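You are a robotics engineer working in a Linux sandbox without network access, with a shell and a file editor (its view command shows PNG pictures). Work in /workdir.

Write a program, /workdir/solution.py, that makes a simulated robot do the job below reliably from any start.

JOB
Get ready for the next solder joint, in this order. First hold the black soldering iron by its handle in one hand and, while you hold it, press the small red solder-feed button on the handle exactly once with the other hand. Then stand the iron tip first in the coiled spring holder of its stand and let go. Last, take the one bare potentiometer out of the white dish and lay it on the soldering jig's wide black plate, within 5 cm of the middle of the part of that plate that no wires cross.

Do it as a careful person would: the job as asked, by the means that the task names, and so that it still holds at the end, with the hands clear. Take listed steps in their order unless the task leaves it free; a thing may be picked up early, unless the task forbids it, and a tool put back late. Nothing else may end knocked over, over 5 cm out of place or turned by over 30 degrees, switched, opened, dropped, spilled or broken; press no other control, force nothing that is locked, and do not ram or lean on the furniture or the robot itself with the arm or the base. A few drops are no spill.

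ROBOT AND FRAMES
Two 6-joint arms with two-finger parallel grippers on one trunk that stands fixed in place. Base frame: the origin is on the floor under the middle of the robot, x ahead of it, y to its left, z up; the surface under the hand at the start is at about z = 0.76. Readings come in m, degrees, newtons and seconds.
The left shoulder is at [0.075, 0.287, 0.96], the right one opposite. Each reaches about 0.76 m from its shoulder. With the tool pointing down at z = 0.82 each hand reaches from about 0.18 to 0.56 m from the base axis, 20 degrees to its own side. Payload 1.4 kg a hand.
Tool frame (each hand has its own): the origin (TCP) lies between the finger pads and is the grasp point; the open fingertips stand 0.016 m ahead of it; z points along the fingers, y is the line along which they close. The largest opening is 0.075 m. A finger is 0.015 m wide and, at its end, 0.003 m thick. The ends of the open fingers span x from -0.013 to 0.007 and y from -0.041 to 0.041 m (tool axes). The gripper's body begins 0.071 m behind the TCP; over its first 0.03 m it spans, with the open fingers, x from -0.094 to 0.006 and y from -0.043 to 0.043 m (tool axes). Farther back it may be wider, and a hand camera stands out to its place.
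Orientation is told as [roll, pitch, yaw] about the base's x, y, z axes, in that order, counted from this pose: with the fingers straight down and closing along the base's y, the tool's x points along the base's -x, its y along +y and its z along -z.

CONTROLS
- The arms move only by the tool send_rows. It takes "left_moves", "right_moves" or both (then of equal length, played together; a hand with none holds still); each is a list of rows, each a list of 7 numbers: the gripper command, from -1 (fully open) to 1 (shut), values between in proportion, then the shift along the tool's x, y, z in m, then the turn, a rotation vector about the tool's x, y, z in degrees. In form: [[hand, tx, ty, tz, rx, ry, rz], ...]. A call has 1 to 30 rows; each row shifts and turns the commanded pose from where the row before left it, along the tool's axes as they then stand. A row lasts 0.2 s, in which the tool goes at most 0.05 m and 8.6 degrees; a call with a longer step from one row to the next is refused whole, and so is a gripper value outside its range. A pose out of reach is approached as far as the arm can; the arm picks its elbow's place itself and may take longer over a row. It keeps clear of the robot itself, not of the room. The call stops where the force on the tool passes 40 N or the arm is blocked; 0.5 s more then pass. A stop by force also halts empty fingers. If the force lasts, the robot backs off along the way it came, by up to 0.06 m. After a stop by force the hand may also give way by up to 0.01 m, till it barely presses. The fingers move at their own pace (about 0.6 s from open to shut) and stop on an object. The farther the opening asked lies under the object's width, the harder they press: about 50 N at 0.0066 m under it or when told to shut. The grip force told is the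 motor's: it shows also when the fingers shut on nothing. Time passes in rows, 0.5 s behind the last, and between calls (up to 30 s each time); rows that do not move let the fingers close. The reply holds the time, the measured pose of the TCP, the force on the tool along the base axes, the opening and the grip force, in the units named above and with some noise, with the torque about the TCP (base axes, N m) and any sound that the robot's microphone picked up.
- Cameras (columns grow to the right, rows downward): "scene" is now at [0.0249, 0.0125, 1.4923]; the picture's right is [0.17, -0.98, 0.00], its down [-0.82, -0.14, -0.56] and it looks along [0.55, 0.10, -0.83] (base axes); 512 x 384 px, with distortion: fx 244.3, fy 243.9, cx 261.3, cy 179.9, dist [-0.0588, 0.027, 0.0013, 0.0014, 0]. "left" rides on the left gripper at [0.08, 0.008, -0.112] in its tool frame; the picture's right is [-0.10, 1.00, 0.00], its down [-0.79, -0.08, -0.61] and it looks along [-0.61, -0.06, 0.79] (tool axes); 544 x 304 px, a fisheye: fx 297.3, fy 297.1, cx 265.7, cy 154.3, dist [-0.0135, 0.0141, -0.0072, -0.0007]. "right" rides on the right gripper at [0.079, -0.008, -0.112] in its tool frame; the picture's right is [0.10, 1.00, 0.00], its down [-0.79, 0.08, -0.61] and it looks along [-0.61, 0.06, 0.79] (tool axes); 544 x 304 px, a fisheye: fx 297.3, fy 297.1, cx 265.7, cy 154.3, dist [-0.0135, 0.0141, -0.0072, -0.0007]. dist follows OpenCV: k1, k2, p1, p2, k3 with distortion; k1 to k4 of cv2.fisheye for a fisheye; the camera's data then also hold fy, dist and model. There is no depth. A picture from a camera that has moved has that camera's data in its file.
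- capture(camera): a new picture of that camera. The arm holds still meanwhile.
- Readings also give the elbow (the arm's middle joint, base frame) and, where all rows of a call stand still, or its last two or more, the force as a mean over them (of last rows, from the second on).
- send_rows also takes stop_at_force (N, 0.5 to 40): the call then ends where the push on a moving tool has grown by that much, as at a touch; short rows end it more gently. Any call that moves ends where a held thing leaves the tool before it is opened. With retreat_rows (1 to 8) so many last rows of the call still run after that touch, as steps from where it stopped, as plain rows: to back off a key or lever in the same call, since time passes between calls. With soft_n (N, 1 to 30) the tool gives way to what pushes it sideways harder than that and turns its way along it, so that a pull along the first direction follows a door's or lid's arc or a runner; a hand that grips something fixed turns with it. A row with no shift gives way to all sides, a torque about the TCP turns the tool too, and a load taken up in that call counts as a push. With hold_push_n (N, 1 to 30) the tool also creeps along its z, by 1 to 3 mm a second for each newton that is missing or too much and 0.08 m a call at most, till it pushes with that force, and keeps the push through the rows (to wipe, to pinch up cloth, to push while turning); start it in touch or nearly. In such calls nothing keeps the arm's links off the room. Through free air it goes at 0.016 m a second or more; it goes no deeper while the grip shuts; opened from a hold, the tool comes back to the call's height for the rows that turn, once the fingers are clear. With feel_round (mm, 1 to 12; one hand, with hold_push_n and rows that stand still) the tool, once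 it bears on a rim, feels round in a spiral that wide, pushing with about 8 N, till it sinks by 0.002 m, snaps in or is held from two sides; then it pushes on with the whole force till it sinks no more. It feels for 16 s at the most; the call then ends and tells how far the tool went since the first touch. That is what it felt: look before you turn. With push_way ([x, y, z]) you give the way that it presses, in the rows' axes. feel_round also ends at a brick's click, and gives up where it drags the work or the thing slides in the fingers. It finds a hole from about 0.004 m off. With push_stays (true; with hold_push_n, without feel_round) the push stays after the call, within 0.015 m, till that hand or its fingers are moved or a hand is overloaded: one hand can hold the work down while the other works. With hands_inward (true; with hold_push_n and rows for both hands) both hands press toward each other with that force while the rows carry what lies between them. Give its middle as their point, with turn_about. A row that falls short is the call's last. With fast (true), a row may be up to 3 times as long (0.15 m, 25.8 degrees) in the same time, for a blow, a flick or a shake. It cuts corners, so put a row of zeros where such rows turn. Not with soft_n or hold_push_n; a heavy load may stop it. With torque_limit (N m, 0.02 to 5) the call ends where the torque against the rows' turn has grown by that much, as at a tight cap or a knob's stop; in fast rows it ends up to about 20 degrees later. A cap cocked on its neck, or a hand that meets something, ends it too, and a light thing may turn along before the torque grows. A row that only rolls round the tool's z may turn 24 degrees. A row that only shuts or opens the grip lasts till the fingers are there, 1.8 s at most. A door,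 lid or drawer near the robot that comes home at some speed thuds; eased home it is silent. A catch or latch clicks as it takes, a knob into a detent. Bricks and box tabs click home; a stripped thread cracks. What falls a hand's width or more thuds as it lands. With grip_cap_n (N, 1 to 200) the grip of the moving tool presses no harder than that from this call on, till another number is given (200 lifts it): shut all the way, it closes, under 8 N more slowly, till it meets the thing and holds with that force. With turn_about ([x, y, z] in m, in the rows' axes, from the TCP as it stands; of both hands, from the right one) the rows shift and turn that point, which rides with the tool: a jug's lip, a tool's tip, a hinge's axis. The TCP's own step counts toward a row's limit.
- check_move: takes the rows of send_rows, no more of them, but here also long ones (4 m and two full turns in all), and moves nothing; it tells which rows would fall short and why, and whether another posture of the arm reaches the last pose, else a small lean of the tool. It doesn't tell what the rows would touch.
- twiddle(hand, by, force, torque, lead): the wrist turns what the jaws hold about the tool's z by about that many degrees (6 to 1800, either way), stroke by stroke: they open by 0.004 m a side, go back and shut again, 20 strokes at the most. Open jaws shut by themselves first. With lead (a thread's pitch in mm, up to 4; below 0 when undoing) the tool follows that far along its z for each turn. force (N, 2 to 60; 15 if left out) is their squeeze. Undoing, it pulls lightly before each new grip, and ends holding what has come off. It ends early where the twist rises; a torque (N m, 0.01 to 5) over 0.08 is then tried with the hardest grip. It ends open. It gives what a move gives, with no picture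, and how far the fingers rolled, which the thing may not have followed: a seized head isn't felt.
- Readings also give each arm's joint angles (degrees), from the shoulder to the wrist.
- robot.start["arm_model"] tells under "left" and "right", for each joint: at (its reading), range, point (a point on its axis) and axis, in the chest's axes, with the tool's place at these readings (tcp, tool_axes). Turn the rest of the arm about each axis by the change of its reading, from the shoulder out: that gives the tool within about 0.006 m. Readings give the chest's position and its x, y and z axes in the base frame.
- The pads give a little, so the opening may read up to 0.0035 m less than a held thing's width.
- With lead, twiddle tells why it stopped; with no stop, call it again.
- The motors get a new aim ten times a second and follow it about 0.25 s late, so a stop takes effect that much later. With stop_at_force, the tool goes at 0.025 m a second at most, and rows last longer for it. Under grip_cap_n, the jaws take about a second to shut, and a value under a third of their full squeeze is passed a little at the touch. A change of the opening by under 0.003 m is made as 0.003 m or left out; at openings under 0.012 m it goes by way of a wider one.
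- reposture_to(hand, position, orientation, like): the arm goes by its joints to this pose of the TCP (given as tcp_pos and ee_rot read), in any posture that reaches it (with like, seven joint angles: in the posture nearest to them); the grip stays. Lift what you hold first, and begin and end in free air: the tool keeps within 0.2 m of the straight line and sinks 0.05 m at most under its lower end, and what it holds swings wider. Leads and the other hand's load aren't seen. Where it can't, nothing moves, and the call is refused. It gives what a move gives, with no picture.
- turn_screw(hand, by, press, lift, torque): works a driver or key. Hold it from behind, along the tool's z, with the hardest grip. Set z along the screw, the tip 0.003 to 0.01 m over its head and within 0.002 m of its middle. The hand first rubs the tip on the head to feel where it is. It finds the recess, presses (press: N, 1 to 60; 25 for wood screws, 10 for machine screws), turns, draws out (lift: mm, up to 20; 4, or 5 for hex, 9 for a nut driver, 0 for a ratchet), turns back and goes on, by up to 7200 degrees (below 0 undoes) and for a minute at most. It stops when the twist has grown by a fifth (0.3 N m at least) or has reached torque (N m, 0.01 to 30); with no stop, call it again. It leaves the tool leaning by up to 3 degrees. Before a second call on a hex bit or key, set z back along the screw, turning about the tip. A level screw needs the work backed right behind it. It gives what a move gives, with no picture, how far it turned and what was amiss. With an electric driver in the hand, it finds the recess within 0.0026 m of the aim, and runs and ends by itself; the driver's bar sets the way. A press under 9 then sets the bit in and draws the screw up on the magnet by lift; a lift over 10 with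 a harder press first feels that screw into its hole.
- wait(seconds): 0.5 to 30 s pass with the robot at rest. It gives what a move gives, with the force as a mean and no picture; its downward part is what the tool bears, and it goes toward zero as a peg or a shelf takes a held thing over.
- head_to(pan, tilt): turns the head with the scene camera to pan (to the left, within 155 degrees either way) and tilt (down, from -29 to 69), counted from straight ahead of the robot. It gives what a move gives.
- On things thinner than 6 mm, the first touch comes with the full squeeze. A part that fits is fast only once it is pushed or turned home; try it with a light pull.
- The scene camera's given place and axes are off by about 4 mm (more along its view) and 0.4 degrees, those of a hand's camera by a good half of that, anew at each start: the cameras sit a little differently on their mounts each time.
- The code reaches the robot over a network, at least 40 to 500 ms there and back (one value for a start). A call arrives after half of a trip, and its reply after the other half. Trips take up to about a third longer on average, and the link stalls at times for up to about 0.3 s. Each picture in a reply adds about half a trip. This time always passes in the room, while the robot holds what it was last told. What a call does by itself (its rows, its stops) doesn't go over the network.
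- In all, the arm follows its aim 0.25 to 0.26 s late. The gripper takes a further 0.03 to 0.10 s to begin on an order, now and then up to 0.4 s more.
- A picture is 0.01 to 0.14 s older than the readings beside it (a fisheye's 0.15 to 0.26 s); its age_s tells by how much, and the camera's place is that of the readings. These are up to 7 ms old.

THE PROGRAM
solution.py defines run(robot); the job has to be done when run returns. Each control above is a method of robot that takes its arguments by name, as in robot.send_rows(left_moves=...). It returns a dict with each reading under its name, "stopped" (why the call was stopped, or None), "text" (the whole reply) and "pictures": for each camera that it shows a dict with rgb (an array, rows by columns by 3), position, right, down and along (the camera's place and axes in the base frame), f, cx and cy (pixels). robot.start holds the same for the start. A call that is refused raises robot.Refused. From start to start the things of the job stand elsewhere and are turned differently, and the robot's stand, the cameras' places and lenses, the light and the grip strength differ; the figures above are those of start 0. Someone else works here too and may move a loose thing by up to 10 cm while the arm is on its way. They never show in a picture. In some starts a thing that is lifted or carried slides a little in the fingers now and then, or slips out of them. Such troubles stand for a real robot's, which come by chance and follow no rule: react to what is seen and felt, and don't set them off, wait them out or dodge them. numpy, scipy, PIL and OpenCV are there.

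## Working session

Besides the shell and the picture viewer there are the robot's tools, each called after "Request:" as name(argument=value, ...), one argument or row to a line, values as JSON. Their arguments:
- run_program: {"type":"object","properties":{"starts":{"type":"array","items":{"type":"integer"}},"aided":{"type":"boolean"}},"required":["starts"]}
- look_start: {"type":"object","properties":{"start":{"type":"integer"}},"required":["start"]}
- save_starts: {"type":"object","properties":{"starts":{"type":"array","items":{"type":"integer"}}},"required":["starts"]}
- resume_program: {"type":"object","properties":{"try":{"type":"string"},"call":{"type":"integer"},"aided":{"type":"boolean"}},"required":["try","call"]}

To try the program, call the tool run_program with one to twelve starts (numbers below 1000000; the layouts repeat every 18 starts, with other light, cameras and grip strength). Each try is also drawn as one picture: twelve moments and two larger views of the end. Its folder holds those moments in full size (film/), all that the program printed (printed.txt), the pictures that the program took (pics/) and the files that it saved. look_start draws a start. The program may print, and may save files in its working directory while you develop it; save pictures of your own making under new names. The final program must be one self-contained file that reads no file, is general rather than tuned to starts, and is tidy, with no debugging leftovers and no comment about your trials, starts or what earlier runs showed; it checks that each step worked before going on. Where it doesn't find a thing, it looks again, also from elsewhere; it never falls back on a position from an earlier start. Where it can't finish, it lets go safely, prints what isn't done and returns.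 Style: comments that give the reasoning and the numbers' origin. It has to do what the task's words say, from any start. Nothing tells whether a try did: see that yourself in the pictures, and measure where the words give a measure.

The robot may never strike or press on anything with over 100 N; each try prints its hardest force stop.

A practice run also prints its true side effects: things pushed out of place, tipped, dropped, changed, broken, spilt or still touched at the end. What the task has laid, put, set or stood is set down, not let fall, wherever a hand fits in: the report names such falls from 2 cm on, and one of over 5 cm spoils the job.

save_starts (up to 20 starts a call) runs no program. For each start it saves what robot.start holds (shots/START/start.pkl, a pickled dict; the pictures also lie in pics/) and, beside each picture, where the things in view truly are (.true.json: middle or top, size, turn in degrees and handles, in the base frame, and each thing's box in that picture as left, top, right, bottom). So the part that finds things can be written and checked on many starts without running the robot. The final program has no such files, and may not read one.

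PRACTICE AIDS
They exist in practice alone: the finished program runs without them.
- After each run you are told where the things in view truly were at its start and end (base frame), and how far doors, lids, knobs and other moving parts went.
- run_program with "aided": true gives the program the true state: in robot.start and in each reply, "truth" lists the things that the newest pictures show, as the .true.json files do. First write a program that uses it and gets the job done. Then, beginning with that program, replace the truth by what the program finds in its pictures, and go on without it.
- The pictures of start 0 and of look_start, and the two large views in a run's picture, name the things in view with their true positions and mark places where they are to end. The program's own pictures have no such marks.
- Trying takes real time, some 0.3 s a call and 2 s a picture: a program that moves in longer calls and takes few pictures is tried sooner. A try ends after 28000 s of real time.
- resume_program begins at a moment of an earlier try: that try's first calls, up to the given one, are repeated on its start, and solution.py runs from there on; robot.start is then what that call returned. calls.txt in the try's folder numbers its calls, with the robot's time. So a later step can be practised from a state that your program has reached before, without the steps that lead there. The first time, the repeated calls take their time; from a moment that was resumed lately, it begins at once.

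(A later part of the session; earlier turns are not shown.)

```bash
cd /workdir && for d in runs/036_* runs/038_* runs/040_*; do echo "$d $(grep -E 'in hand|left sees|braced' $d/dev.txt | cut -d']' -f2- | cut -c1-125| tr '\n' ' ' | tr -s ' ')"; done | cut -c6-330
```

```text
036_start54  in hand [0.0496 0.0042 0.0016] button [ 0.3933 -0.2003 0.9216] left sees [ 0.3906 -0.2022 0.9223] [ 0.451 -0.7791 -0.4355] 
036_start55  in hand [ 0.0479 -0.001 0.0013] button [ 0.3574 -0.2701 0.917 ] left sees [ 0.3597 -0.2717 0.9224] [ 0.4841 -0.7578 -0.4374] 
036_start56  in hand [0.0463 0.0035 0.0011] button [ 0.3687 -0.3114 0.9187] left sees [ 0.368 -0.3083 0.9133] [ 0.3313 -0.8014 -0.4979] 
036_start57  in hand [ 0.0484 -0.0009 0.0014] button [ 0.3749 -0.2705 0.9205] left sees [ 0.3671 -0.2766 0.9237] [ 0.4294 -0.7828 -0.4504] in hand [ 0.0488 -0.0014 0.0015] button [ 0.3753 -0.2703 0.9196] left sees [ 0.3681 -0.2762 0.9229] [ 0.4364 -0.7835 -0.4423] 
036_start58  in hand [0.0482 0.0029 0.0014] button [ 0.4513 -0.2324 0.9206] left sees [ 0.4647 -0.214 0.91 ] [ 0.5286 -0.6796 -0.5085] 
036_start59  in hand [0.0462 0.0028 0.001 ] button [ 0.4721 -0.2569 0.9198] left sees [ 0.4687 -0.264 0.9321] [ 0.3183 -0.8572 -0.4049] 
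036_start60  in hand [0.0471 0.002 0.0012] button [ 0.3596 -0.2768 0.919 ] left sees [ 0.3497 -0.2914 0.9418] [ 0.4279 -0.8348 -0.3464] 
036_start61  in hand [0.0448 0.0018 0.0008] button [ 0.4462 -0.188 0.9206] left sees [ 0.4368 -0.2002 0.9386] [ 0.4259 -0.8361 -0.3458] 
036_start62  in hand [0.0476 0.0043 0.0013] button [ 0.3932 -0.3 0.9212] left sees [ 0.3992 -0.2952 0.9178] [ 0.3597 -0.7969 -0.4852] 
036_start63  in hand [0.0506 0.0009 0.0018] button [ 0.3859 -0.2512 0.918 ] left sees [ 0.3891 -0.2559 0.931 ] [ 0.4821 -0.7821 -0.395 ] 
036_start64  in hand [0.0482 0.0009 0.0014] button [ 0.358 -0.2517 0.9198] left sees [ 0.3684 -0.2459 0.9227] [ 0.533 -0.7341 -0.4208] 
036_start65  in hand [0.0464 0.0014 0.0011] button [ 0.3593 -0.1642 0.9156] left sees [ 0.3501 -0.1758 0.9302] [ 0.4304 -0.8193 -0.379 ] 
038_start66  in hand [0.0462 0.0035 0.001 ] button [ 0.361 -0.1916 0.9197] left sees [ 0.3543 -0.204 0.9417] [ 0.4432 -0.8309 -0.3364] braced [-0.067 -1.3733 0.0641] [ 72.6 39.4 96.4 -29.6 128.4 -75.6] [ -1.9 3.5 119. 55.7 79.3 98.1] 
038_start67  in hand [0.0496 0.003 0.0016] button [ 0.3639 -0.201 0.9211] left sees [ 0.376 -0.1884 0.916 ] [ 0.5342 -0.7014 -0.4719] braced [ 0.8481 -1.4097 1.6984] [ 69. 45.4 94.6 -34.8 125. -77.5] [ -4.3 3.6 118.6 55.9 79.6 95.8] 
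038_start68  in hand [0.0444 0.0038 0.0007] button [ 0.4336 -0.1867 0.9181] left sees [ 0.44 -0.1826 0.9184] [ 0.4979 -0.7452 -0.4436] braced [ 0.1947 0.2844 -0.6341] [ 62. 46.5 91.3 -33.2 118.4 -80.3] [ -0.3 18.9 100.6 58.8 79.5 99.9] 
038_start69  in hand [ 0.0474 -0. 0.0013] button [ 0.3854 -0.2017 0.9209] left sees [ 0.4004 -0.1787 0.9088] [ 0.5725 -0.6413 -0.5107] braced [ 0.1114 0.0658 -0.3716] [ 65.3 47.7 92.9 -35.5 121.6 -79. ] [ -3.9 8.9 112.9 56.2 79.1 96.1] 
038_start70  in hand [0.048 0.0026 0.0014] button [ 0.4352 -0.1883 0.9193] left sees [ 0.4346 -0.1913 0.9244] [ 0.4708 -0.7771 -0.4176] braced [-0.0215 0.5748 -1.6134] [ 63.2 47.1 88.7 -30.8 119.6 -79.9] [ -1.1 19. 100. 59. 79.7 99.1] 
038_start71  in hand [0.0446 0.0028 0.0008] button [ 0.3607 -0.2066 0.9198] left sees [ 0.3632 -0.2044 0.9189] [ 0.4843 -0.7505 -0.4496] braced [ 0.4097 -1.8306 1.9399] [ 71.3 45.2 93.1 -32.7 127.2 -76.3] [ -4.5 4. 118.4 56.4 79.5 95.5] 
038_start72  in hand [0.05 0.0033 0.0017] button [ 0.3877 -0.2005 0.919 ] left sees [ 0.3838 -0.2045 0.9221] [ 0.4489 -0.7795 -0.4366] braced [ 0.5964 -1.2185 1.5649] [ 69. 45. 92.5 -32.1 125. -77.3] [ -4. 9.1 112.9 56.6 79.5 96.1] 
038_start73  in hand [0.0477 0.0044 0.0013] button [ 0.3631 -0.2027 0.9201] left sees [ 0.363 -0.2036 0.9218] [ 0.4699 -0.7685 -0.434 ] braced [ 0.31 -0.3678 -1.1072] [ 71.5 41.4 97.9 -33.1 127.4 -76.2] [ -4.4 3.6 119.1 55.8 79.3 95.6] 
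038_start74  in hand [0.0442 0.0013 0.0007] button [ 0.3634 -0.2055 0.9203] left sees [ 0.3661 -0.1993 0.9132] [ 0.4825 -0.738 -0.4719] braced [ 0.0651 -1.0199 1.2247] [ 71.1 43.3 97.1 -34.5 127. -76.5] [ -4.2 4.6 117.7 56.2 79.5 95.6] 
038_start75  in hand [0.0489 0.0005 0.0015] button [ 0.3816 -0.2005 0.9199] left sees [ 0.3743 -0.2036 0.9183] [ 0.4288 -0.7784 -0.4584] braced [-0.5332 0.2573 -1.6759] [ 70.2 43.9 95.5 -33.4 126.3 -76.8] [ -4. 8.3 114. 56.2 79.3 96.1] 
038_start76  in hand [0.05 0.0039 0.0017] button [ 0.4493 -0.2007 0.9193] left sees [ 0.4589 -0.1822 0.9052] [ 0.5268 -0.6695 -0.5237] braced [ 0.3616 -0.6983 0.3805] [ 60.3 54.2 81.4 -31.6 117. -81.1] [-3.3 21.5 96.6 59.9 79.6 96.8] 
038_start77  in hand [0.0463 0.002 0.0011] button [ 0.4642 -0.2036 0.9197] left sees [ 0.462 -0.2091 0.9281] [ 0.4577 -0.7913 -0.4052] braced [ 0.1079 -0.3616 -0.7994] [ 61.2 49.2 82.4 -27.1 117.6 -80.6] [-3.1 25.5 91. 61.9 79.4 97.2] 
040_start78  in hand [0.047 0.0056 0.0012] button [ 0.3663 -0.2039 0.921 ] left sees [ 0.3526 -0.2195 0.9426] [ 0.4033 -0.8446 -0.3524] braced [-0.0284 0.331 -0.9944] [ 73.4 41.7 92.8 -28.1 129.1 -75.4] [ -4.5 3.9 118.5 55.9 79.2 95.9] 
040_start79  in hand [0.0454 0.0058 0.0009] button [ 0.4579 -0.1808 0.9187] left sees [ 0.4479 -0.1935 0.9372] [ 0.4287 -0.8365 -0.3412] braced [ 0.1178 -0.4134 -0.5778] [ 62. 43.1 91.3 -30. 118.5 -80.3] [ 0.6 23.2 94.5 60.3 79.8 100.9] 
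040_start80  in hand [0.0485 0.0021 0.0014] button [ 0.3825 -0.201 0.9207] left sees [ 0.393 -0.1912 0.9174] [ 0.522 -0.7164 -0.4629] braced [-0.1438 0.4464 -0.5438] [ 67.7 44.8 94.6 -33.9 123.9 -78. ] [ -4.1 8.5 113.4 56.7 79.1 95.8] 
040_start81  in hand [0.0493 0.0042 0.0016] button [ 0.3906 -0.2006 0.9204] left sees [ 0.3915 -0.2043 0.9287] [ 0.466 -0.7844 -0.4092] braced [ 0.8109 -1.4227 1.9574] [ 68. 47.4 87.4 -29.5 124.1 -77.8] [ -3.8 9.4 112.3 56.7 79.5 96.2] 
040_start82  in hand [0.0486 0.0034 0.0015] button [ 0.3645 -0.2024 0.9204] left sees [ 0.3711 -0.1985 0.9215] [ 0.5022 -0.7449 -0.4392] braced [ 1.5126 -1.5608 1.3427] [ 70. 44.2 94.2 -33.1 125.8 -76.9] [ -4.4 3.6 118.8 55.5 79.5 95.9] 
040_start83  in hand [0.0461 0.004 0.001 ] button [ 0.3642 -0.1685 0.9197] left sees [ 0.3584 -0.1784 0.9348] [ 0.4409 -0.8181 -0.3691] braced [ 0.3494 -1.5559 0.7039] [ 71. 35. 105.7 -35. 126.8 -76.5] [ 3.4 3.4 119.1 54.4 80.2 103.6] 
040_start84  in hand [0.0459 0.0027 0.001 ] button [ 0.3607 -0.1973 0.9177] left sees [ 0.3556 -0.2092 0.9391] [ 0.4452 -0.8233 -0.3521] braced [ 0.0836 -1.1956 0.8868] [ 72.7 40.3 95.5 -29.7 128.6 -75.6] [ -2.6 3.7 119. 55.8 80. 97.6] 
040_start85  in hand [0.0499 0.0004 0.0017] button [ 0.3608 -0.1993 0.9207] left sees [ 0.3808 -0.1779 0.9145] [ 0.5653 -0.6665 -0.4861] braced [ 0.8887 -1.2463 0.2514] [ 68. 46.4 95.1 -36.7 123.9 -78. ] [ -4.3 3.8 118.7 55.8 79.2 95.5] 
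040_start86  in hand [0.0477 0.0078 0.0013] button [ 0.4392 -0.1936 0.9188] left sees [ 0.4418 -0.1922 0.9192] [ 0.4738 -0.7585 -0.4474] braced [ 0.9267 -0.6305 0.5727] [ 62.2 46.5 90. -32.4 118.7 -80.3] [ -1.7 18.7 100.4 58.9 79.9 98.5] 
040_start87  in hand [0.046 0.0003 0.001 ] button [ 0.386 -0.2048 0.9185] left sees [ 0.3971 -0.1872 0.907 ] [ 0.5271 -0.6723 -0.5197] braced [ 0.2308 -0.9825 -0.6295] [ 65.9 49.6 89.6 -33.8 122.1 -78.8] [ -4.1 9.7 112.1 56.7 79.5 95.8] 
040_start88  in hand [0.0473 0.0019 0.0012] button [ 0.4313 -0.1915 0.9209] left sees [ 0.4316 -0.194 0.9259] [ 0.477 -0.7732 -0.4179] braced [ 0.8941 -0.9692 1.8933] [ 63.6 47.6 87.3 -30.7 120.1 -79.6] [ -1.7 18.5 100.7 59.2 79.3 98.3] 
040_start89  in hand [ 0.0466 -0.002 0.0011] button [ 0.3555 -0.2018 0.919 ] left sees [ 0.3628 -0.199 0.9225] [ 0.502 -0.7454 -0.4386] braced [-0.2921 0.1315 -2.5857] [ 71.1 43.6 95.6 -32.7 127.1 -76.3] [ -4.3 3.6 119.5 55.8 79.3 96.1] 
```

```bash
cd /workdir && ls -lt tmp | head -30; ls -lt tmp/old | head
```

```text
total 34876
drwxr-xr-x 7 agent agent     4096 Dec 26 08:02 old
drwxr-xr-x 2 agent agent     4096 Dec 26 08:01 __pycache__
-rw-r--r-- 1 agent agent      739 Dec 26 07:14 laid.py
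-rw-r--r-- 1 agent agent   638008 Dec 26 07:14 a.png
-rw-r--r-- 1 agent agent     1894 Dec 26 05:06 lab.py
-rw-r--r-- 1 agent agent    30179 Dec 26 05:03 m_new.pkl
-rw-r--r-- 1 agent agent    30179 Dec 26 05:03 m_old.pkl
-rw-r--r-- 1 agent agent     2358 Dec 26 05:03 replay2.py
-rw-r--r-- 1 agent agent     1397 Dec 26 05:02 replay.py
-rw-r--r-- 1 agent agent      621 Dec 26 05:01 q.py
-rw-r--r-- 1 agent agent     5314 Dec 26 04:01 e1.py
-rw-r--r-- 1 agent agent     2333 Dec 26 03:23 devtail.py
-rw-r--r-- 1 agent agent      848 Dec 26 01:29 p3.py
-rw-r--r-- 1 agent agent     1488 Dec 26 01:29 chk2.py
-rw-r--r-- 1 agent agent     1593 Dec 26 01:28 p2.py
-rw-r--r-- 1 agent agent      268 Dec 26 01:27 vl3.py
-rw-r--r-- 1 agent agent     1122 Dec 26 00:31 chk.py
-rw-r--r-- 1 agent agent     2337 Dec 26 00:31 wrapper.py
-rw-r--r-- 1 agent agent     8468 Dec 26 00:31 p1.py
-rw-r--r-- 1 agent agent      517 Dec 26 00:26 vl2.py
-rw-r--r-- 1 agent agent      229 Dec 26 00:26 vl.py
-rw-r--r-- 1 agent agent     1356 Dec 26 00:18 e2.py
-rw-r--r-- 1 agent agent      551 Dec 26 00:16 vw.py
-rw-r--r-- 1 agent agent      459 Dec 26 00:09 a.py
-rw-r--r-- 1 agent agent     1031 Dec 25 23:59 exp.py
-rw-r--r-- 1 agent agent    10688 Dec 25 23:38 r27.npy
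-rw-r--r-- 1 agent agent     2499 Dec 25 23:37 fing.py
-rw-r--r-- 1 agent agent     1101 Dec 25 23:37 strk.py
-rw-r--r-- 1 agent agent  2842220 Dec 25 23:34 b.png
total 224
drwxr-xr-x 2 agent agent  4096 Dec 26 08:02 src_038
drwxr-xr-x 2 agent agent  4096 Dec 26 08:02 src_037
drwxr-xr-x 2 agent agent  4096 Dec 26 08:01 src_034
drwxr-xr-x 2 agent agent  4096 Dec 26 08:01 src_033
drwxr-xr-x 2 agent agent  4096 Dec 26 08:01 src_ctx7
-rw-r--r-- 1 agent agent 69276 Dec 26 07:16 solution_040.py
-rw-r--r-- 1 agent agent 68030 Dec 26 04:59 solution_038.py
-rw-r--r-- 1 agent agent 67350 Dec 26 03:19 solution_036.py
```

```bash
cd /workdir && ls -d runs/039_* runs/037_*; for d in runs/039_*; do echo "== $d"; grep -E 'left sees|in hand|clicks|variant' $d/dev.txt | cut -c1-200 | head -14; done | head -90
```

```text
runs/037_start36
runs/037_start37
runs/037_start39
runs/037_start41
runs/037_start50
runs/037_start52
runs/037_start56
runs/037_start57
runs/037_start59
runs/037_start60
runs/037_start64
runs/037_start65
runs/039_start36
runs/039_start39
runs/039_start41
runs/039_start44
runs/039_start57
runs/039_start60
runs/039_start64
runs/039_start66
runs/039_start67
runs/039_start70
runs/039_start75
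runs/039_start76
== runs/039_start36
[c39 p9 t41.4] in hand [0.0483 0.0048 0.0014] button [ 0.3891 -0.2029  0.9172]
[c44 p11 t51.5] left sees [ 0.3852 -0.2065  0.9198] [ 0.4523 -0.7878 -0.4182]
[c82 p20 t93.8] S B 0 clicks 4 max 2 drop 35 -0.0 -0.0 -0.0 -0.0 -0.0 0.3 0.2 0.2 1.0 1.2* 1.1 1.5 1.8 1.6* 2.0 | j3 0.1 0.4 0.4 0.4 0.6 0.6 0.6 0.6 0.6 0.7 0.9 1 1.4 1.3 | right [-1.1  0.  -0.1]
[c97 p20 t116.7] S C 1 clicks 1 max 2 drop 36 -0.0 -0.0 0.2 0.2 0.3 1.0 1.3* 2.0 | j3 1.1 1.6 1.6 1.6 1.6 1.6 1.7 | right [-1.2  0.3  0. ]
[c121 p20 t150.4] S A 2 clicks 1 max 2 drop 34 -0.0 -0.0 -0.0 -0.0 -0.0 0.1 0.1 0.3 1.0 1.1 1.0* 1.1 1.7 1.9 2.0 2.0 2.0 | j3 0.3 0.3 0.3 0.3 0.3 0.3 0.2 0.2 0 -0.3 -0.3 -0.4 -0.8 -0.9 -1.1 -1.1 | rig
[c142 p20 t179.8] S B 3 clicks 1 max 2 drop 39 -0.0 -0.0 -0.0 -0.0 0.1 0.2 0.8 1.0 1.4* 2.0 2.0 2.0 2.0 2.0 | j3 1.2 1.2 1.2 1.2 1.3 1.3 1.3 1.7 1.7 1.6 1.6 1.6 1.6 | right [-0.7  0.   0. ]
[c159 p20 t205.3] S C 4 clicks 1 max 2 drop 40 -0.0 -0.0 -0.0 -0.0 -0.0 0.0 0.8 0.8 1.6* 2.0 | j3 0.7 0.7 0.8 0.8 0.9 0.9 0.9 1.2 1 | right [-0.8  0.4 -0.2]
[c183 p20 t239.8] S A 5 clicks 1 max 2 drop 35 -0.0 -0.0 -0.0 -0.0 0.3 0.3 0.3 0.7 1.1 1.0 1.3* 2.0 2.0 1.9 2.0 2.0 2.0 | j3 0.4 0.4 0.6 0.5 0.5 0.5 0.4 0.1 0.2 0 -0.1 -0.3 -0.3 -0.3 -0.7 -1 | right [
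[c300 p59 t383.3] Not done: one press of the feed button. Of 9 clicks heard, 9 came under the left hand.
== runs/039_start39
[c39 p9 t34.4] in hand [0.0497 0.0032 0.0017] button [ 0.3897 -0.2     0.922 ]
[c44 p11 t43.3] left sees [ 0.3806 -0.2054  0.9225] [ 0.4394 -0.782  -0.4419]
[c74 p16 t74.9] S A 0 clicks 1 max 2 drop 34 -0.0 -0.0 -0.0 0.3 0.4 0.3 0.3 1.1 1.1 1.3* 1.2 2.0 2.0 2.0 2.0 2.0 | j3 0.6 0.6 0.6 0.5 0.5 0.5 0.3 0.3 0.1 0.1 0 -0.2 -0.3 -0.5 -0.5 | right [-0.4  0.  -
[c93 p16 t99.3] S B 1 clicks 1 max 2 drop 37 -0.0 -0.0 -0.0 0.0 0.4 0.3 1.3* 1.2 1.3 2.0 2.0 2.0 | j3 0.8 0.9 1.2 1.2 1.3 1.3 1.3 1.4 1.5 1.4 1.4 | right [-0.7  0.1  0. ]
[c112 p16 t124.2] S C 2 clicks 1 max 2 drop 38 -0.0 -0.0 -0.0 -0.0 -0.0 -0.0 -0.0 0.0 0.1 0.6 1.3* 2.0 | j3 -0.2 0 0.2 0.3 0.3 0.4 0.3 0.4 0.4 0.6 0.5 | right [-0.6  0.4  0. ]
[c138 p16 t157.1] S A 3 clicks 1 max 2 drop 35 -0.0 -0.0 -0.0 -0.0 0.0 0.0 0.0 0.1 0.5 0.8 0.8 0.9 1.5* 1.9 2.0 2.0 2.0 2.0 2.0 | j3 0.3 0.3 0.3 0.2 0.2 0.2 0.2 0 -0.2 -0.2 -0.3 -0.4 -0.8 -0.9 -1.1 -1
[c161 p16 t186.5] S B 4 clicks 1 max 2 drop 33 -0.0 -0.0 -0.0 -0.0 -0.0 -0.0 -0.0 0.0 0.1 0.8 1.2* 1.3 2.0 2.0 1.9 1.5 | j3 -0.4 -0.4 -0.4 -0.4 -0.4 -0.1 -0.1 0.1 0.1 0.2 0.2 0.4 0.3 0.5 0.5 | right [
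[c179 p16 t211.1] S C 5 clicks 4 max 2 drop 40 -0.0 -0.0 -0.0 -0.0 0.4 0.2 0.2 0.7 1.0 1.9* 2.0 | j3 0.2 0.3 0.4 0.4 0.5 0.5 0.6 0.6 1.1 1 | right [-2.4 -0.1 -1.9]
[c286 p50 t327.9] Not done: one press of the feed button. Of 9 clicks heard, 9 came under the left hand.
== runs/039_start41
[c41 p9 t38.1] in hand [0.0453 0.0015 0.0009] button [ 0.4658 -0.2047  0.9215]
[c46 p11 t47.3] left sees [ 0.4649 -0.2111  0.9332] [ 0.4687 -0.7929 -0.3896]
[c90 p24 t88.2] S B 0 clicks 1 max 2 drop 39 -0.0 -0.0 -0.0 -0.0 -0.0 0.4 0.4 0.4 1.4* 1.4 1.3 1.7 1.8 2.0 | j3 1.1 1.1 1.1 1.1 1.2 1.2 1.2 1.2 1.2 1 0.9 0.9 0.8 | right [-0.5  0.1  0.1]
[c109 p24 t115.3] S C 1 clicks 1 max 2 drop 43 -0.0 -0.0 -0.0 -0.0 -0.0 -0.0 -0.0 0.5 0.5 1.0 1.2* 2.0 | j3 0.2 0.3 0.3 0.4 0.5 0.5 0.6 0.6 0.4 0.4 0.3 | right [-0.9  0.1  0. ]
[c133 p24 t146.8] S A 2 clicks 1 max 2 drop 38 -0.0 -0.0 -0.0 -0.0 0.0 -0.0 -0.0 0.3 0.4 1.0 1.2* 1.3 1.3 1.5 2.0 1.9 2.0 | j3 0.5 0.5 0.5 0.5 0.5 0.5 0.4 0.4 0.4 0.2 0.2 0.1 -0.3 -0.3 -0.6 -0.6 | rig
[c157 p24 t177.7] S B 3 clicks 1 max 2 drop 45 -0.0 -0.0 -0.0 -0.0 -0.0 -0.0 0.1 0.1 1.0 0.9 0.9 1.4* 1.7 2.0 2.0 2.0 2.0 | j3 0.9 0.9 1 1 1 1 1.1 1.1 1.1 1.1 1.1 1.1 1.1 1.1 0.9 0.9 | right [-1.2  0.
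[c177 p24 t204.5] S C 4 clicks 1 max 2 drop 46 -0.0 -0.0 -0.0 -0.0 -0.0 -0.0 -0.0 -0.0 0.0 0.5 0.6 1.3* 2.0 | j3 0.3 0.3 0.3 0.3 0.3 0.3 0.4 0.5 0.5 0.5 0.5 0.4 | right [-1.5  0.1 -0.2]
[c205 p24 t240.4] S A 5 clicks 1 max 2 drop 43 -0.0 -0.0 -0.0 -0.0 -0.0 -0.0 0.0 0.0 0.5 0.5 0.5 1.2 1.1 1.2 1.2* 1.1 1.4 2.0 1.9 2.0 2.0 | j3 -0.2 -0.2 -0.2 -0.2 -0.2 -0.4 -0.4 -0.4 -0.6 -0.6 -0.8 -1
[c305 p57 t357.2] Not done: one press of the feed button. Of 6 clicks heard, 6 came under the left hand.
== runs/039_start44
[c39 p9 t44.6] in hand [0.0482 0.0017 0.0014] button [ 0.3773 -0.2005  0.9202]
[c44 p11 t55.2] left sees [ 0.3836 -0.1948  0.9178] [ 0.498  -0.7367 -0.4574]
[c76 p20 t93.7] S B 0 clicks 1 max 2 drop 35 -0.0 -0.0 -0.0 0.2 0.2 0.9 0.9 1.7* 2.0 2.0 2.0 2.0 2.0 | j3 0.8 0.8 1 1.1 1.2 1.2 1.2 1.2 1.3 1.3 1.3 1.3 | right [-1.2  0.5 -0.1]
[c92 p20 t119.5] S C 1 clicks 1 max 2 drop 34 -0.0 -0.0 -0.0 -0.0 0.0 0.9 0.8 1.8* 2.0 | j3 0.3 0.7 0.7 0.8 0.8 0.9 0.9 0.9 | right [-1.  -0.3  0. ]
[c116 p20 t155.3] S A 2 clicks 1 max 2 drop 36 -0.0 -0.0 -0.0 0.0 0.0 0.1 0.7 0.8 1.0 1.1 1.7* 1.8 2.0 2.0 2.0 2.0 2.0 | j3 0.2 0.2 0.2 0.2 0.2 0.1 0.1 -0.1 -0.1 -0.4 -0.5 -0.5 -0.6 -0.8 -0.8 -0.9 | r
[c137 p20 t186.4] S B 3 clicks 1 max 2 drop 40 -0.0 -0.0 -0.0 -0.0 0.1 0.1 0.5 0.8 2.0* 1.9 2.0 2.0 2.0 2.0 | j3 0.4 0.5 0.8 0.8 0.8 0.8 0.9 0.9 0.9 0.9 0.9 0.9 1 | right [-1.6  0.2  0. ]
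[c154 p20 t212.7] S C 4 clicks 1 max 2 drop 41 -0.0 -0.0 -0.0 -0.0 -0.0 0.8 1.0 1.0 2.0* 2.0 | j3 0.9 0.9 1 1.1 1.2 1.2 1.2 1.3 1.3 | right [-2.1 -0.4 -0.9]
[c177 p20 t246.7] S A 5 clicks 1 max 2 drop 38 -0.0 -0.0 -0.0 -0.0 0.1 0.2 0.7 0.9 1.0 1.4* 2.0 2.0 2.0 2.0 2.0 2.0 | j3 0.2 0.2 0.2 0.2 0.2 0.1 -0.1 -0.1 -0.1 -0.4 -0.6 -0.7 -0.7 -0.7 -0.9 | right [-
[c266 p47 t376.6] Not done: one press of the feed button. Of 6 clicks heard, 6 came under the left hand.
== runs/039_start57
[c38 p9 t34.1] in hand [ 0.0481 -0.0007  0.0014] button [ 0.3747 -0.2013  0.9188]
[c43 p11 t43.2] left sees [ 0.3654 -0.2083  0.923 ] [ 0.4198 -0.8061 -0.417 ]
[c73 p20 t71.5] S C 0 clicks 1 max 1.7 drop 37 -0.0 -0.0 -0.0 0.0 0.0 0.3 0.9 1.4* 1.7 | j3 0.4 0.5 0.7 0.8 0.7 0.7 0.7 0.7 | right [0.1 0.5 0.1]
[c99 p20 t104.8] S A 1 clicks 1 max 1.7 drop 37 -0.0 -0.0 -0.0 -0.0 -0.0 0.2 0.2 0.1 0.1 0.9 1.0 1.1 1.3* 1.3 1.7 1.6 1.6 1.6 1.5 | j3 -0.1 0 -0.1 -0.3 -0.3 -0.4 -1 -1 -1 -1.1 -1.3 -1.5 -1.5 -1.6 -1.8
[c120 p20 t131.6] S B 2 clicks 1 max 2 drop 41 -0.0 -0.0 -0.0 -0.0 0.0 0.1 0.1 1.2 1.4* 1.5 1.7 2.0 2.0 2.0 | j3 0.9 0.9 1.1 1.1 1.2 1.2 1.3 1.3 1.3 1.3 1.3 1.2 1.2 | right [-1.2  0.5 -0.4]
[c137 p20 t154.0] S C 3 clicks 1 max 2 drop 42 -0.0 -0.0 -0.0 -0.0 0.1 0.4 1.0 1.0 1.2* 2.0 | j3 0.8 0.8 0.9 0.9 0.9 0.8 0.8 0.8 1 | right [-1.1  1.  -0.1]
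[c165 p20 t188.7] S A 4 clicks 1 max 1.5 drop 38 -0.0 -0.0 -0.0 -0.0 -0.0 0.1 0.1 -0.0 0.0 0.8 0.8 0.9 0.9 1.2 1.5* 1.5 1.5 1.5 1.5 1.4 1.3 | j3 0 0 0 0 0 0 -0.4 -0.4 -0.5 -0.9 -1.1 -1.1 -1.1 -1.4 -1.
[c186 p20 t216.0] S B 5 clicks 1 max 2 drop 36 -0.0 -0.0 -0.0 -0.0 0.1 0.1 0.1 1.1 1.4* 1.6 2.0 2.0 2.0 2.0 | j3 0.5 0.5 0.6 0.7 0.7 0.8 0.8 0.9 0.9 0.8 0.8 0.8 0.9 | right [-1.2  0.4  0.1]
[c301 p57 t339.2] Not done: one press of the feed button. Of 6 clicks heard, 6 came under the left hand.
== runs/039_start60
[c68 p16 t91.0] in hand [0.0449 0.0018 0.0008] button [ 0.3588 -0.2052  0.92  ]
[c73 p18 t102.4] left sees [ 0.3489 -0.2183  0.9395] [ 0.4246 -0.8353 -0.3492]
[c106 p23 t151.8] S A 0 clicks 1 max 2 drop 36 -0.0 -0.0 -0.0 -0.0 -0.0 -0.0 0.5 0.3 0.5 0.8 0.8 1.2* 1.4 1.8 2.0 1.9 2.0 2.0 | j3 0 -0.1 -0.1 -0.1 -0.1 -0.1 -0.1 -0.2 -0.6 -0.6 -0.6 -0.8 -0.8 -0.8 -0
[c129 p23 t189.7] S B 1 clicks 1 max 2 drop 42 -0.0 -0.0 -0.0 -0.0 -0.0 0.3 0.3 0.4 0.4 1.0 1.3* 1.6 1.6 1.9 2.0 2.0 | j3 0.8 0.9 0.9 0.9 0.9 0.9 0.7 0.8 0.8 0.7 0.8 0.7 0.4 0.4 0.4 | right [-0.7  0. 
[c147 p23 t220.7] S C 2 clicks 1 max 2 drop 44 -0.0 -0.0 -0.0 -0.0 0.1 0.1 0.7 0.7 0.8 1.3* 2.0 | j3 0.8 1.1 1.1 1 1 1 1 1 1 0.9 | right [-0.5  0.8 -0.1]
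[c170 p23 t259.0] S A 3 clicks 1 max 2 drop 30 -0.0 -0.0 -0.0 -0.0 -0.0 0.0 0.1 0.3 0.4 1.3* 1.5 1.5 1.7 1.6 2.0 2.0 | j3 0.1 0.1 0.1 0.1 0.3 0.3 0.3 0.3 0.3 -0.2 -0.2 -0.2 -0.2 -0.2 -0.2 | right [-1.
[c191 p23 t294.1] S B 4 clicks 3 max 2 drop 39 -0.0 -0.0 -0.0 -0.0 -0.0 0.3 0.2 0.3 1.7* 1.4 1.6 1.7 2.0 2.0 | j3 0.5 0.6 0.6 0.7 0.7 0.7 0.7 0.6 0.6 0.5 0.5 0.5 0.5 | right [-0.6  0.   0. ]
[c209 p23 t325.5] S C 5 clicks 2 max 2 drop 44 -0.0 -0.0 -0.0 -0.0 0.2 0.0 0.6 0.6 0.6 1.7* 2.0 | j3 0.7 0.7 0.7 0.7 0.9 0.8 0.8 0.8 0.6 0.6 | right [-0.4  0.1 -0.1]
[c299 p55 t470.4] Not done: one press of the feed button. Of 9 clicks heard, 9 came under the left hand.
== runs/039_start64
[c37 p9 t35.7] in hand [0.0483 0.0016 0.0014] button [ 0.3617 -0.2016  0.9198]
[c42 p11 t45.0] left sees [ 0.37   -0.1961  0.9207] [ 0.5214 -0.726  -0.4483]
[c77 p24 t76.2] S C 0 clicks 1 max 2 drop 34 -0.0 -0.0 0.2 0.2 0.8 1.3* 2.0 | j3 1.4 1.5 1.5 1.5 1.5 1.2 | right [-0.3  0.  -0.2]
[c98 p24 t104.4] S A 1 clicks 1 max 2 drop 31 -0.0 -0.0 0.1 0.1 0.2 0.3 1.1 1.2* 1.3 1.3 1.9 2.0 2.0 2.0 | j3 0.4 0.4 0.4 0.4 0.4 0.4 0 0 -0.1 0 -0.4 -0.4 -0.7 | right [ 0.   0.  -0.1]
[c119 p24 t132.5] S B 2 clicks 1 max 2 drop 40 -0.0 -0.0 -0.0 0.0 0.1 0.9 0.9 1.0 2.0* 2.0 2.0 2.0 2.0 2.0 | j3 0.8 0.8 1.2 1.2 1.2 1.2 1.2 1.3 1.3 1.4 1.5 1.5 1.5 | right [-1.4  0.7 -0.1]
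[c132 p24 t150.9] S C 3 clicks 1 max 2 drop 32 -0.0 -0.0 -0.0 -0.0 0.4 1.2* 2.0 | j3 0.8 0.8 0.8 1 1 1 | right [-0.5  0.   0.1]
[c159 p24 t186.4] S A 4 clicks 1 max 2 drop 38 -0.0 -0.0 -0.0 -0.0 0.2 -0.0 -0.0 0.1 0.9 0.8 0.7 0.8 0.9 2.0* 1.5 1.5 1.6 2.0 2.0 2.0 | j3 -0.5 -0.5 -0.5 -0.5 -0.9 -0.9 -0.9 -1.2 -1.5 -1.5 -1.5 -1.6 -
[c180 p24 t213.2] S B 5 clicks 1 max 2 drop 39 -0.0 -0.0 -0.0 -0.0 -0.0 0.0 0.7 1.2 1.4* 1.6 2.0 2.0 2.0 2.0 | j3 0.2 0.2 0.3 0.7 0.8 1 1 1 1 0.9 0.9 0.9 0.9 | right [-0.8  0.2 -0.4]
[c273 p56 t325.2] Not done: one press of the feed button. Of 6 clicks heard, 6 came under the left hand.
== runs/039_start66
[c38 p9 t49.4] in hand [0.0455 0.0041 0.0009] button [ 0.3633 -0.194   0.9193]
[c43 p11 t60.6] left sees [ 0.3565 -0.2062  0.9401] [ 0.4451 -0.8267 -0.344 ]
[c72 p16 t103.0] S B 0 clicks 1 max 2 drop 35 -0.0 -0.0 -0.0 -0.0 0.6 0.5 0.6 0.6 1.3* 1.5 1.7 1.7 2.0 2.0 | j3 0.6 0.8 0.9 0.8 0.8 0.9 0.9 0.8 0.7 0.7 0.8 0.7 0.7 | right [-0.6  0.   0. ]
[c90 p16 t134.2] S C 1 clicks 2 max 2 drop 37 -0.0 -0.0 -0.0 -0.0 -0.0 0.5 0.4 0.5 0.5 1.6* 2.0 | j3 0.3 0.4 0.4 0.8 0.8 0.8 0.7 0.8 0.7 0.5 | right [-0.8  0.  -0.1]
[c110 p16 t168.1] S A 2 clicks 1 max 2 drop 30 -0.0 -0.0 -0.0 -0.0 0.5 0.4 0.5 1.3* 1.4 1.5 1.8 1.8 1.9 2.0 | j3 0 0 0 0 0.1 0.1 0.1 0 -0.1 -0.3 -0.3 -0.3 -0.5 | right [-0.8  0.4  0. ]
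[c130 p16 t200.9] S B 3 clicks 1 max 2 drop 37 -0.0 -0.0 -0.0 -0.0 0.0 0.1 0.2 1.4* 1.3 1.3 1.4 2.0 2.0 | j3 0.7 1 1 1 1 1 1 1 0.9 0.9 0.7 0.7 | right [-0.8  0.1 -0.1]
[c149 p16 t233.0] S C 4 clicks 1 max 2 drop 48 -0.0 -0.0 -0.0 -0.0 -0.0 0.2 0.3 0.6 0.8 1.0 1.3* 2.0 | j3 0.5 0.5 0.5 0.6 0.8 0.8 0.7 0.5 0.3 0.3 0.4 | right [-1.2  0.4 -0.3]
[c173 p16 t272.1] S A 5 clicks 1 max 2 drop 33 -0.0 -0.0 -0.0 -0.0 -0.0 -0.0 0.1 0.0 0.1 0.5 1.3* 1.3 1.5 1.6 1.5 2.0 2.0 | j3 0 0 0 0 0 -0.4 -0.4 -0.4 -0.6 -0.7 -0.8 -1.1 -1.2 -1.1 -1.3 -1.4 | right 
[c353 p80 t554.1] Not done: one press of the feed button. Of 7 clicks heard, 7 came under the left hand.
== runs/039_start67
[c42 p10 t38.3] in hand [0.0497 0.0044 0.0017] button [ 0.3637 -0.2021  0.9192]
[c47 p12 t47.4] left sees [ 0.3758 -0.1892  0.9143] [ 0.5438 -0.6928 -0.4738]
[c94 p29 t86.1] S C 0 clicks 1 max 2 drop 41 -0.0 -0.0 -0.0 -0.0 -0.0 0.0 0.8 1.0 1.1 1.7* 2.0 | j3 0.8 0.9 0.9 0.9 1 1.3 1.4 1.4 1.6 1.7 | right [-1.9  0.3 -0.2]
[c116 p29 t114.1] S A 1 clicks 1 max 2 drop 32 -0.0 -0.0 -0.0 -0.0 -0.0 -0.0 0.1 1.0 1.2* 1.1 1.1 2.0 2.0 2.0 2.0 | j3 0.5 0.5 0.5 0.7 0.7 0.7 0.5 0.4 0.4 0.2 0.1 0 -0.2 -0.3 | right [-0.1 -0.6 -0.4]
[c140 p29 t145.2] S B 2 clicks 1 max 2 drop 38 -0.0 -0.0 -0.0 -0.0 -0.0 -0.0 -0.0 0.1 1.0 0.9 1.0 1.7* 2.0 2.0 2.0 2.0 2.0 | j3 0.1 0.1 0.2 0.2 0.3 0.5 0.6 0.6 0.6 0.6 0.7 0.8 0.7 0.7 0.8 0.8 | right 
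[c158 p29 t169.9] S C 3 clicks 1 max 2 drop 40 -0.0 -0.0 -0.0 -0.0 -0.0 0.0 0.9 0.8 0.9 1.9* 2.0 | j3 0.4 0.4 0.5 0.5 0.6 0.6 0.7 0.7 0.8 0.8 | right [-1.2  0.3 -0.4]
[c181 p29 t199.6] S A 4 clicks 1 max 2 drop 34 -0.0 -0.0 -0.0 -0.0 -0.0 0.1 0.1 1.1 1.1 1.1* 1.0 2.0 2.0 1.9 2.0 2.0 | j3 0.3 0.3 0.3 0.3 0.3 0.3 0.1 0.1 -0.1 -0.3 -0.5 -0.6 -0.6 -0.7 -1 | right [ 0.4
[c202 p29 t227.1] S B 5 clicks 1 max 2 drop 34 -0.0 -0.0 -0.0 -0.0 -0.0 -0.0 -0.0 0.2 1.3* 1.3 1.3 2.0 2.0 2.0 | j3 -0.2 0 0 0.1 0.1 0.2 0.4 0.4 0.4 0.4 0.5 0.6 0.6 | right [-0.4  0.2 -0.2]
[c303 p64 t340.4] Not done: one press of the feed button. Of 6 clicks heard, 6 came under the left hand.
```

```bash
cd /workdir && ls -la runs/03[689]_*/log.pkl runs/040_*/log.pkl 2>/dev/null | awk '{print $5,$9}'; cat tmp/lab.py; cat tmp/pnp.py; cat tmp/data.py; df -h . | tail -1
```

```text
28988079 runs/036_start54/log.pkl
25410631 runs/036_start55/log.pkl
38689449 runs/036_start56/log.pkl
30885168 runs/036_start57/log.pkl
30976400 runs/036_start58/log.pkl
25909134 runs/036_start59/log.pkl
24820876 runs/036_start60/log.pkl
28893610 runs/036_start61/log.pkl
26405996 runs/036_start62/log.pkl
27898245 runs/036_start64/log.pkl
26002008 runs/036_start65/log.pkl
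25008033 runs/038_start66/log.pkl
29485771 runs/038_start68/log.pkl
32375753 runs/038_start69/log.pkl
27400550 runs/038_start70/log.pkl
27898242 runs/038_start71/log.pkl
25410631 runs/038_start72/log.pkl
24416096 runs/038_start73/log.pkl
29485774 runs/038_start74/log.pkl
27992763 runs/038_start75/log.pkl
36544603 runs/038_start76/log.pkl
25411442 runs/038_start77/log.pkl
31340712 runs/039_start36/log.pkl
26650780 runs/039_start39/log.pkl
30059398 runs/039_start41/log.pkl
25056278 runs/039_start44/log.pkl
30155990 runs/039_start57/log.pkl
29248489 runs/039_start60/log.pkl
29656929 runs/039_start64/log.pkl
33661336 runs/039_start67/log.pkl
29650343 runs/039_start70/log.pkl
30343344 runs/039_start75/log.pkl
38356356 runs/039_start76/log.pkl
25006643 runs/040_start78/log.pkl
28988079 runs/040_start79/log.pkl
25410631 runs/040_start80/log.pkl
30386640 runs/040_start81/log.pkl
27400550 runs/040_start82/log.pkl
28987292 runs/040_start83/log.pkl
29390469 runs/040_start85/log.pkl
27991927 runs/040_start86/log.pkl
33371118 runs/040_start87/log.pkl
27401361 runs/040_start88/log.pkl
29391280 runs/040_start89/log.pkl

# ---- press lab
class Lab(IronJob):
    def _stroke(self, button, axes):
        rig, presser, holder = self.rig, self.rig.left, self.hand
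        rel=(button-holder.tcp)@holder.axes
        def trav(): return ([round(t['now']*1000,1) for t in rig.reading.get('truth',[]) if t['name']=='solder feed button'] or [-1])[0]
        rig.robot.capture(camera='right')
        first=int(abs(button[0])*1e4)%3
        for k in range(6):
            name='ABC'[(k+first)%3]
            Arm.ELBOW=0.0 if name=='A' else 0.22
            step=0.0015 if name=='A' else 0.002
            if k: rig.follow({holder:[holder.bent((holder.tcp, holder.axes), [0, 0, 0, 0, nod, 0]) for nod in (2.5, 2.5, 0.8, 0)]})
            touch=holder.tcp+holder.axes@rel+0.005*UP-axes@FLANK,axes
            c0=rig.clicks
            rig.brace(presser, presser.tipped(touch, -0.016), -1); self.check_hold()
            top=presser.tcp[2]; drop=top-touch[0][2]-0.005; j0=presser.joints; r0=holder.tcp
            rig.tip(presser,drop,10); tr=[trav()]; j3=[]; cl=[rig.clicks-c0]
            further=6 if name=='A' else 5
            for _ in range(30 if name=='A' else 22):
                if rig.clicks>c0 and name=='C':
                    rig.tip(presser,0.012,8); drop+=0.012; further=0
                else:
                    further-=rig.clicks>c0
                    rig.tip(presser,step,3); drop+=step
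                tr.append(trav()); cl.append(rig.clicks-c0); j3.append(round(float((presser.joints-j0)[2]),1))
                if not further: break
            r1=holder.tcp
            rig.tip(presser,-drop-0.005,5)
            log('S',name,k,'clicks',rig.clicks-c0,'max',max(tr),'drop',round(drop*1000),' '.join(f"{t}{'*' if i and cl[i]>cl[i-1] or not i and cl[0] else ''}" for i,t in enumerate(tr)),'| j3',*j3,'| right',((r1-r0)*1000).round(1))
        if not rig.clicks: raise Trouble('no click')
IronJob=Lab
import sys; sys.path.insert(0,'/workdir'); sys.path.insert(0,'/workdir/tmp')
import sfm, lib, pickle, copy, numpy as np, cv2
from scipy.optimize import least_squares
X,D,XI,_=pickle.load(open('/workdir/tmp/map.pkl','rb'))
def truecam(d,s,side):
    """corrected lib.Cam in the start's own frame"""
    off=sfm.HOLD0-sfm.holder(s); c=lib.Cam(d); c.p=c.p+off
    xy,uv,des=sfm.feats(c,side)
    mm=cv2.BFMatcher().match(des,D); g=np.array([(m.queryIdx,XI[m.trainIdx]) for m in mm if m.distance<300])
    g=g[np.linalg.norm(xy[g[:,0],:2]-X[g[:,1],:2],axis=1)<0.12]
    r=c.ray(uv[g[:,0]])@c.R; n=r[:,:2]/r[:,2:]
    ok,rv_,tv,inl=cv2.solvePnPRansac(X[g[:,1]],n,np.eye(3),None,reprojectionError=0.006,iterationsCount=1000,flags=cv2.SOLVEPNP_SQPNP)
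    if not ok or len(inl)<12: return None
    inl=inl.ravel(); R=cv2.Rodrigues(rv_)[0]; c.R=R.T; c.p=(-R.T@tv).ravel()
    def mv(x):
        k=copy.copy(c); k.p=c.p+x[:3]; k.R=lib.rv(x[3:])@c.R; return k
    c=mv(least_squares(lambda x:(mv(x).project(X[g[inl,1]])-uv[g[inl,0]]).ravel(),np.zeros(6),loss='cauchy').x)
    c.p=c.p-off; c.n=len(inl); return c
import sys,json,pickle,glob; sys.path.insert(0,'/workdir')
from job import *
from tools import sheet
np.set_printoptions(precision=3,suppress=True,linewidth=170)
SS=[1,2,3,4,5,6,7,9,11,13,15,17]
L={s:pickle.load(open(f'/workdir/runs/008_start{s}/log.pkl','rb')) for s in SS}
def T(s):
    t=json.load(open(f'/workdir/shots/{s%18}/pics/000_scene.true.json')); t=t['things'] if isinstance(t,dict) else t
    d={}
    for x in t: d.setdefault(x['name'],x)
    h=np.array(d['spring holder']['top'])
    return dict(hold=h,mouth=h+[0,0,0.065],pot=h+[-0.044,0.402,-0.004],plate=h+[-0.184,0.211,0.002],dish=h+[-0.044,0.425,0],btn=np.array(d['solder feed button']['centre']),yaw=d['soldering iron']['yaw'])
def load(path):
    d=json.load(open(path[:-4]+'.json')); d['rgb']=cv2.imread(path)[...,::-1].copy(); return Picture(d)
def pics(run,s=None):
    d=glob.glob(f'/workdir/runs/{run:03d}_start{"*" if s is None else s}')[0]
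    return sorted(glob.glob(d+'/pics/*.png'))
def u8(a): return np.clip(a,0,255).astype(np.uint8)
from lib import rpy2R
def P(e):
    pic=Picture(e['pic']); h=e['cam']
    if h!='scene': pic.hide_hand(np.array(e['read'][h+'_tcp_pos']),rpy2R(e['read'][h+'_ee_rot']),e['read'][h+'_finger_gap'])
    return pic
def rlog(run,s=None): return pickle.load(open(glob.glob(f'/workdir/runs/{run:03d}_start{"*" if s is None else s}')[0]+'/log.pkl','rb'))
def show(run,s,idx,out='/workdir/tmp/a.png',cols=3,scale=1,crop=None):
    M=rlog(run,s); sheet([M[i]['pic']['rgb'] for i in idx],out,cols,scale,crop,[f"{i} {M[i]['cam']} {M[i]['tag']}" for i in idx])
/dev/vda        252G  5.0G   77G   7% /
```

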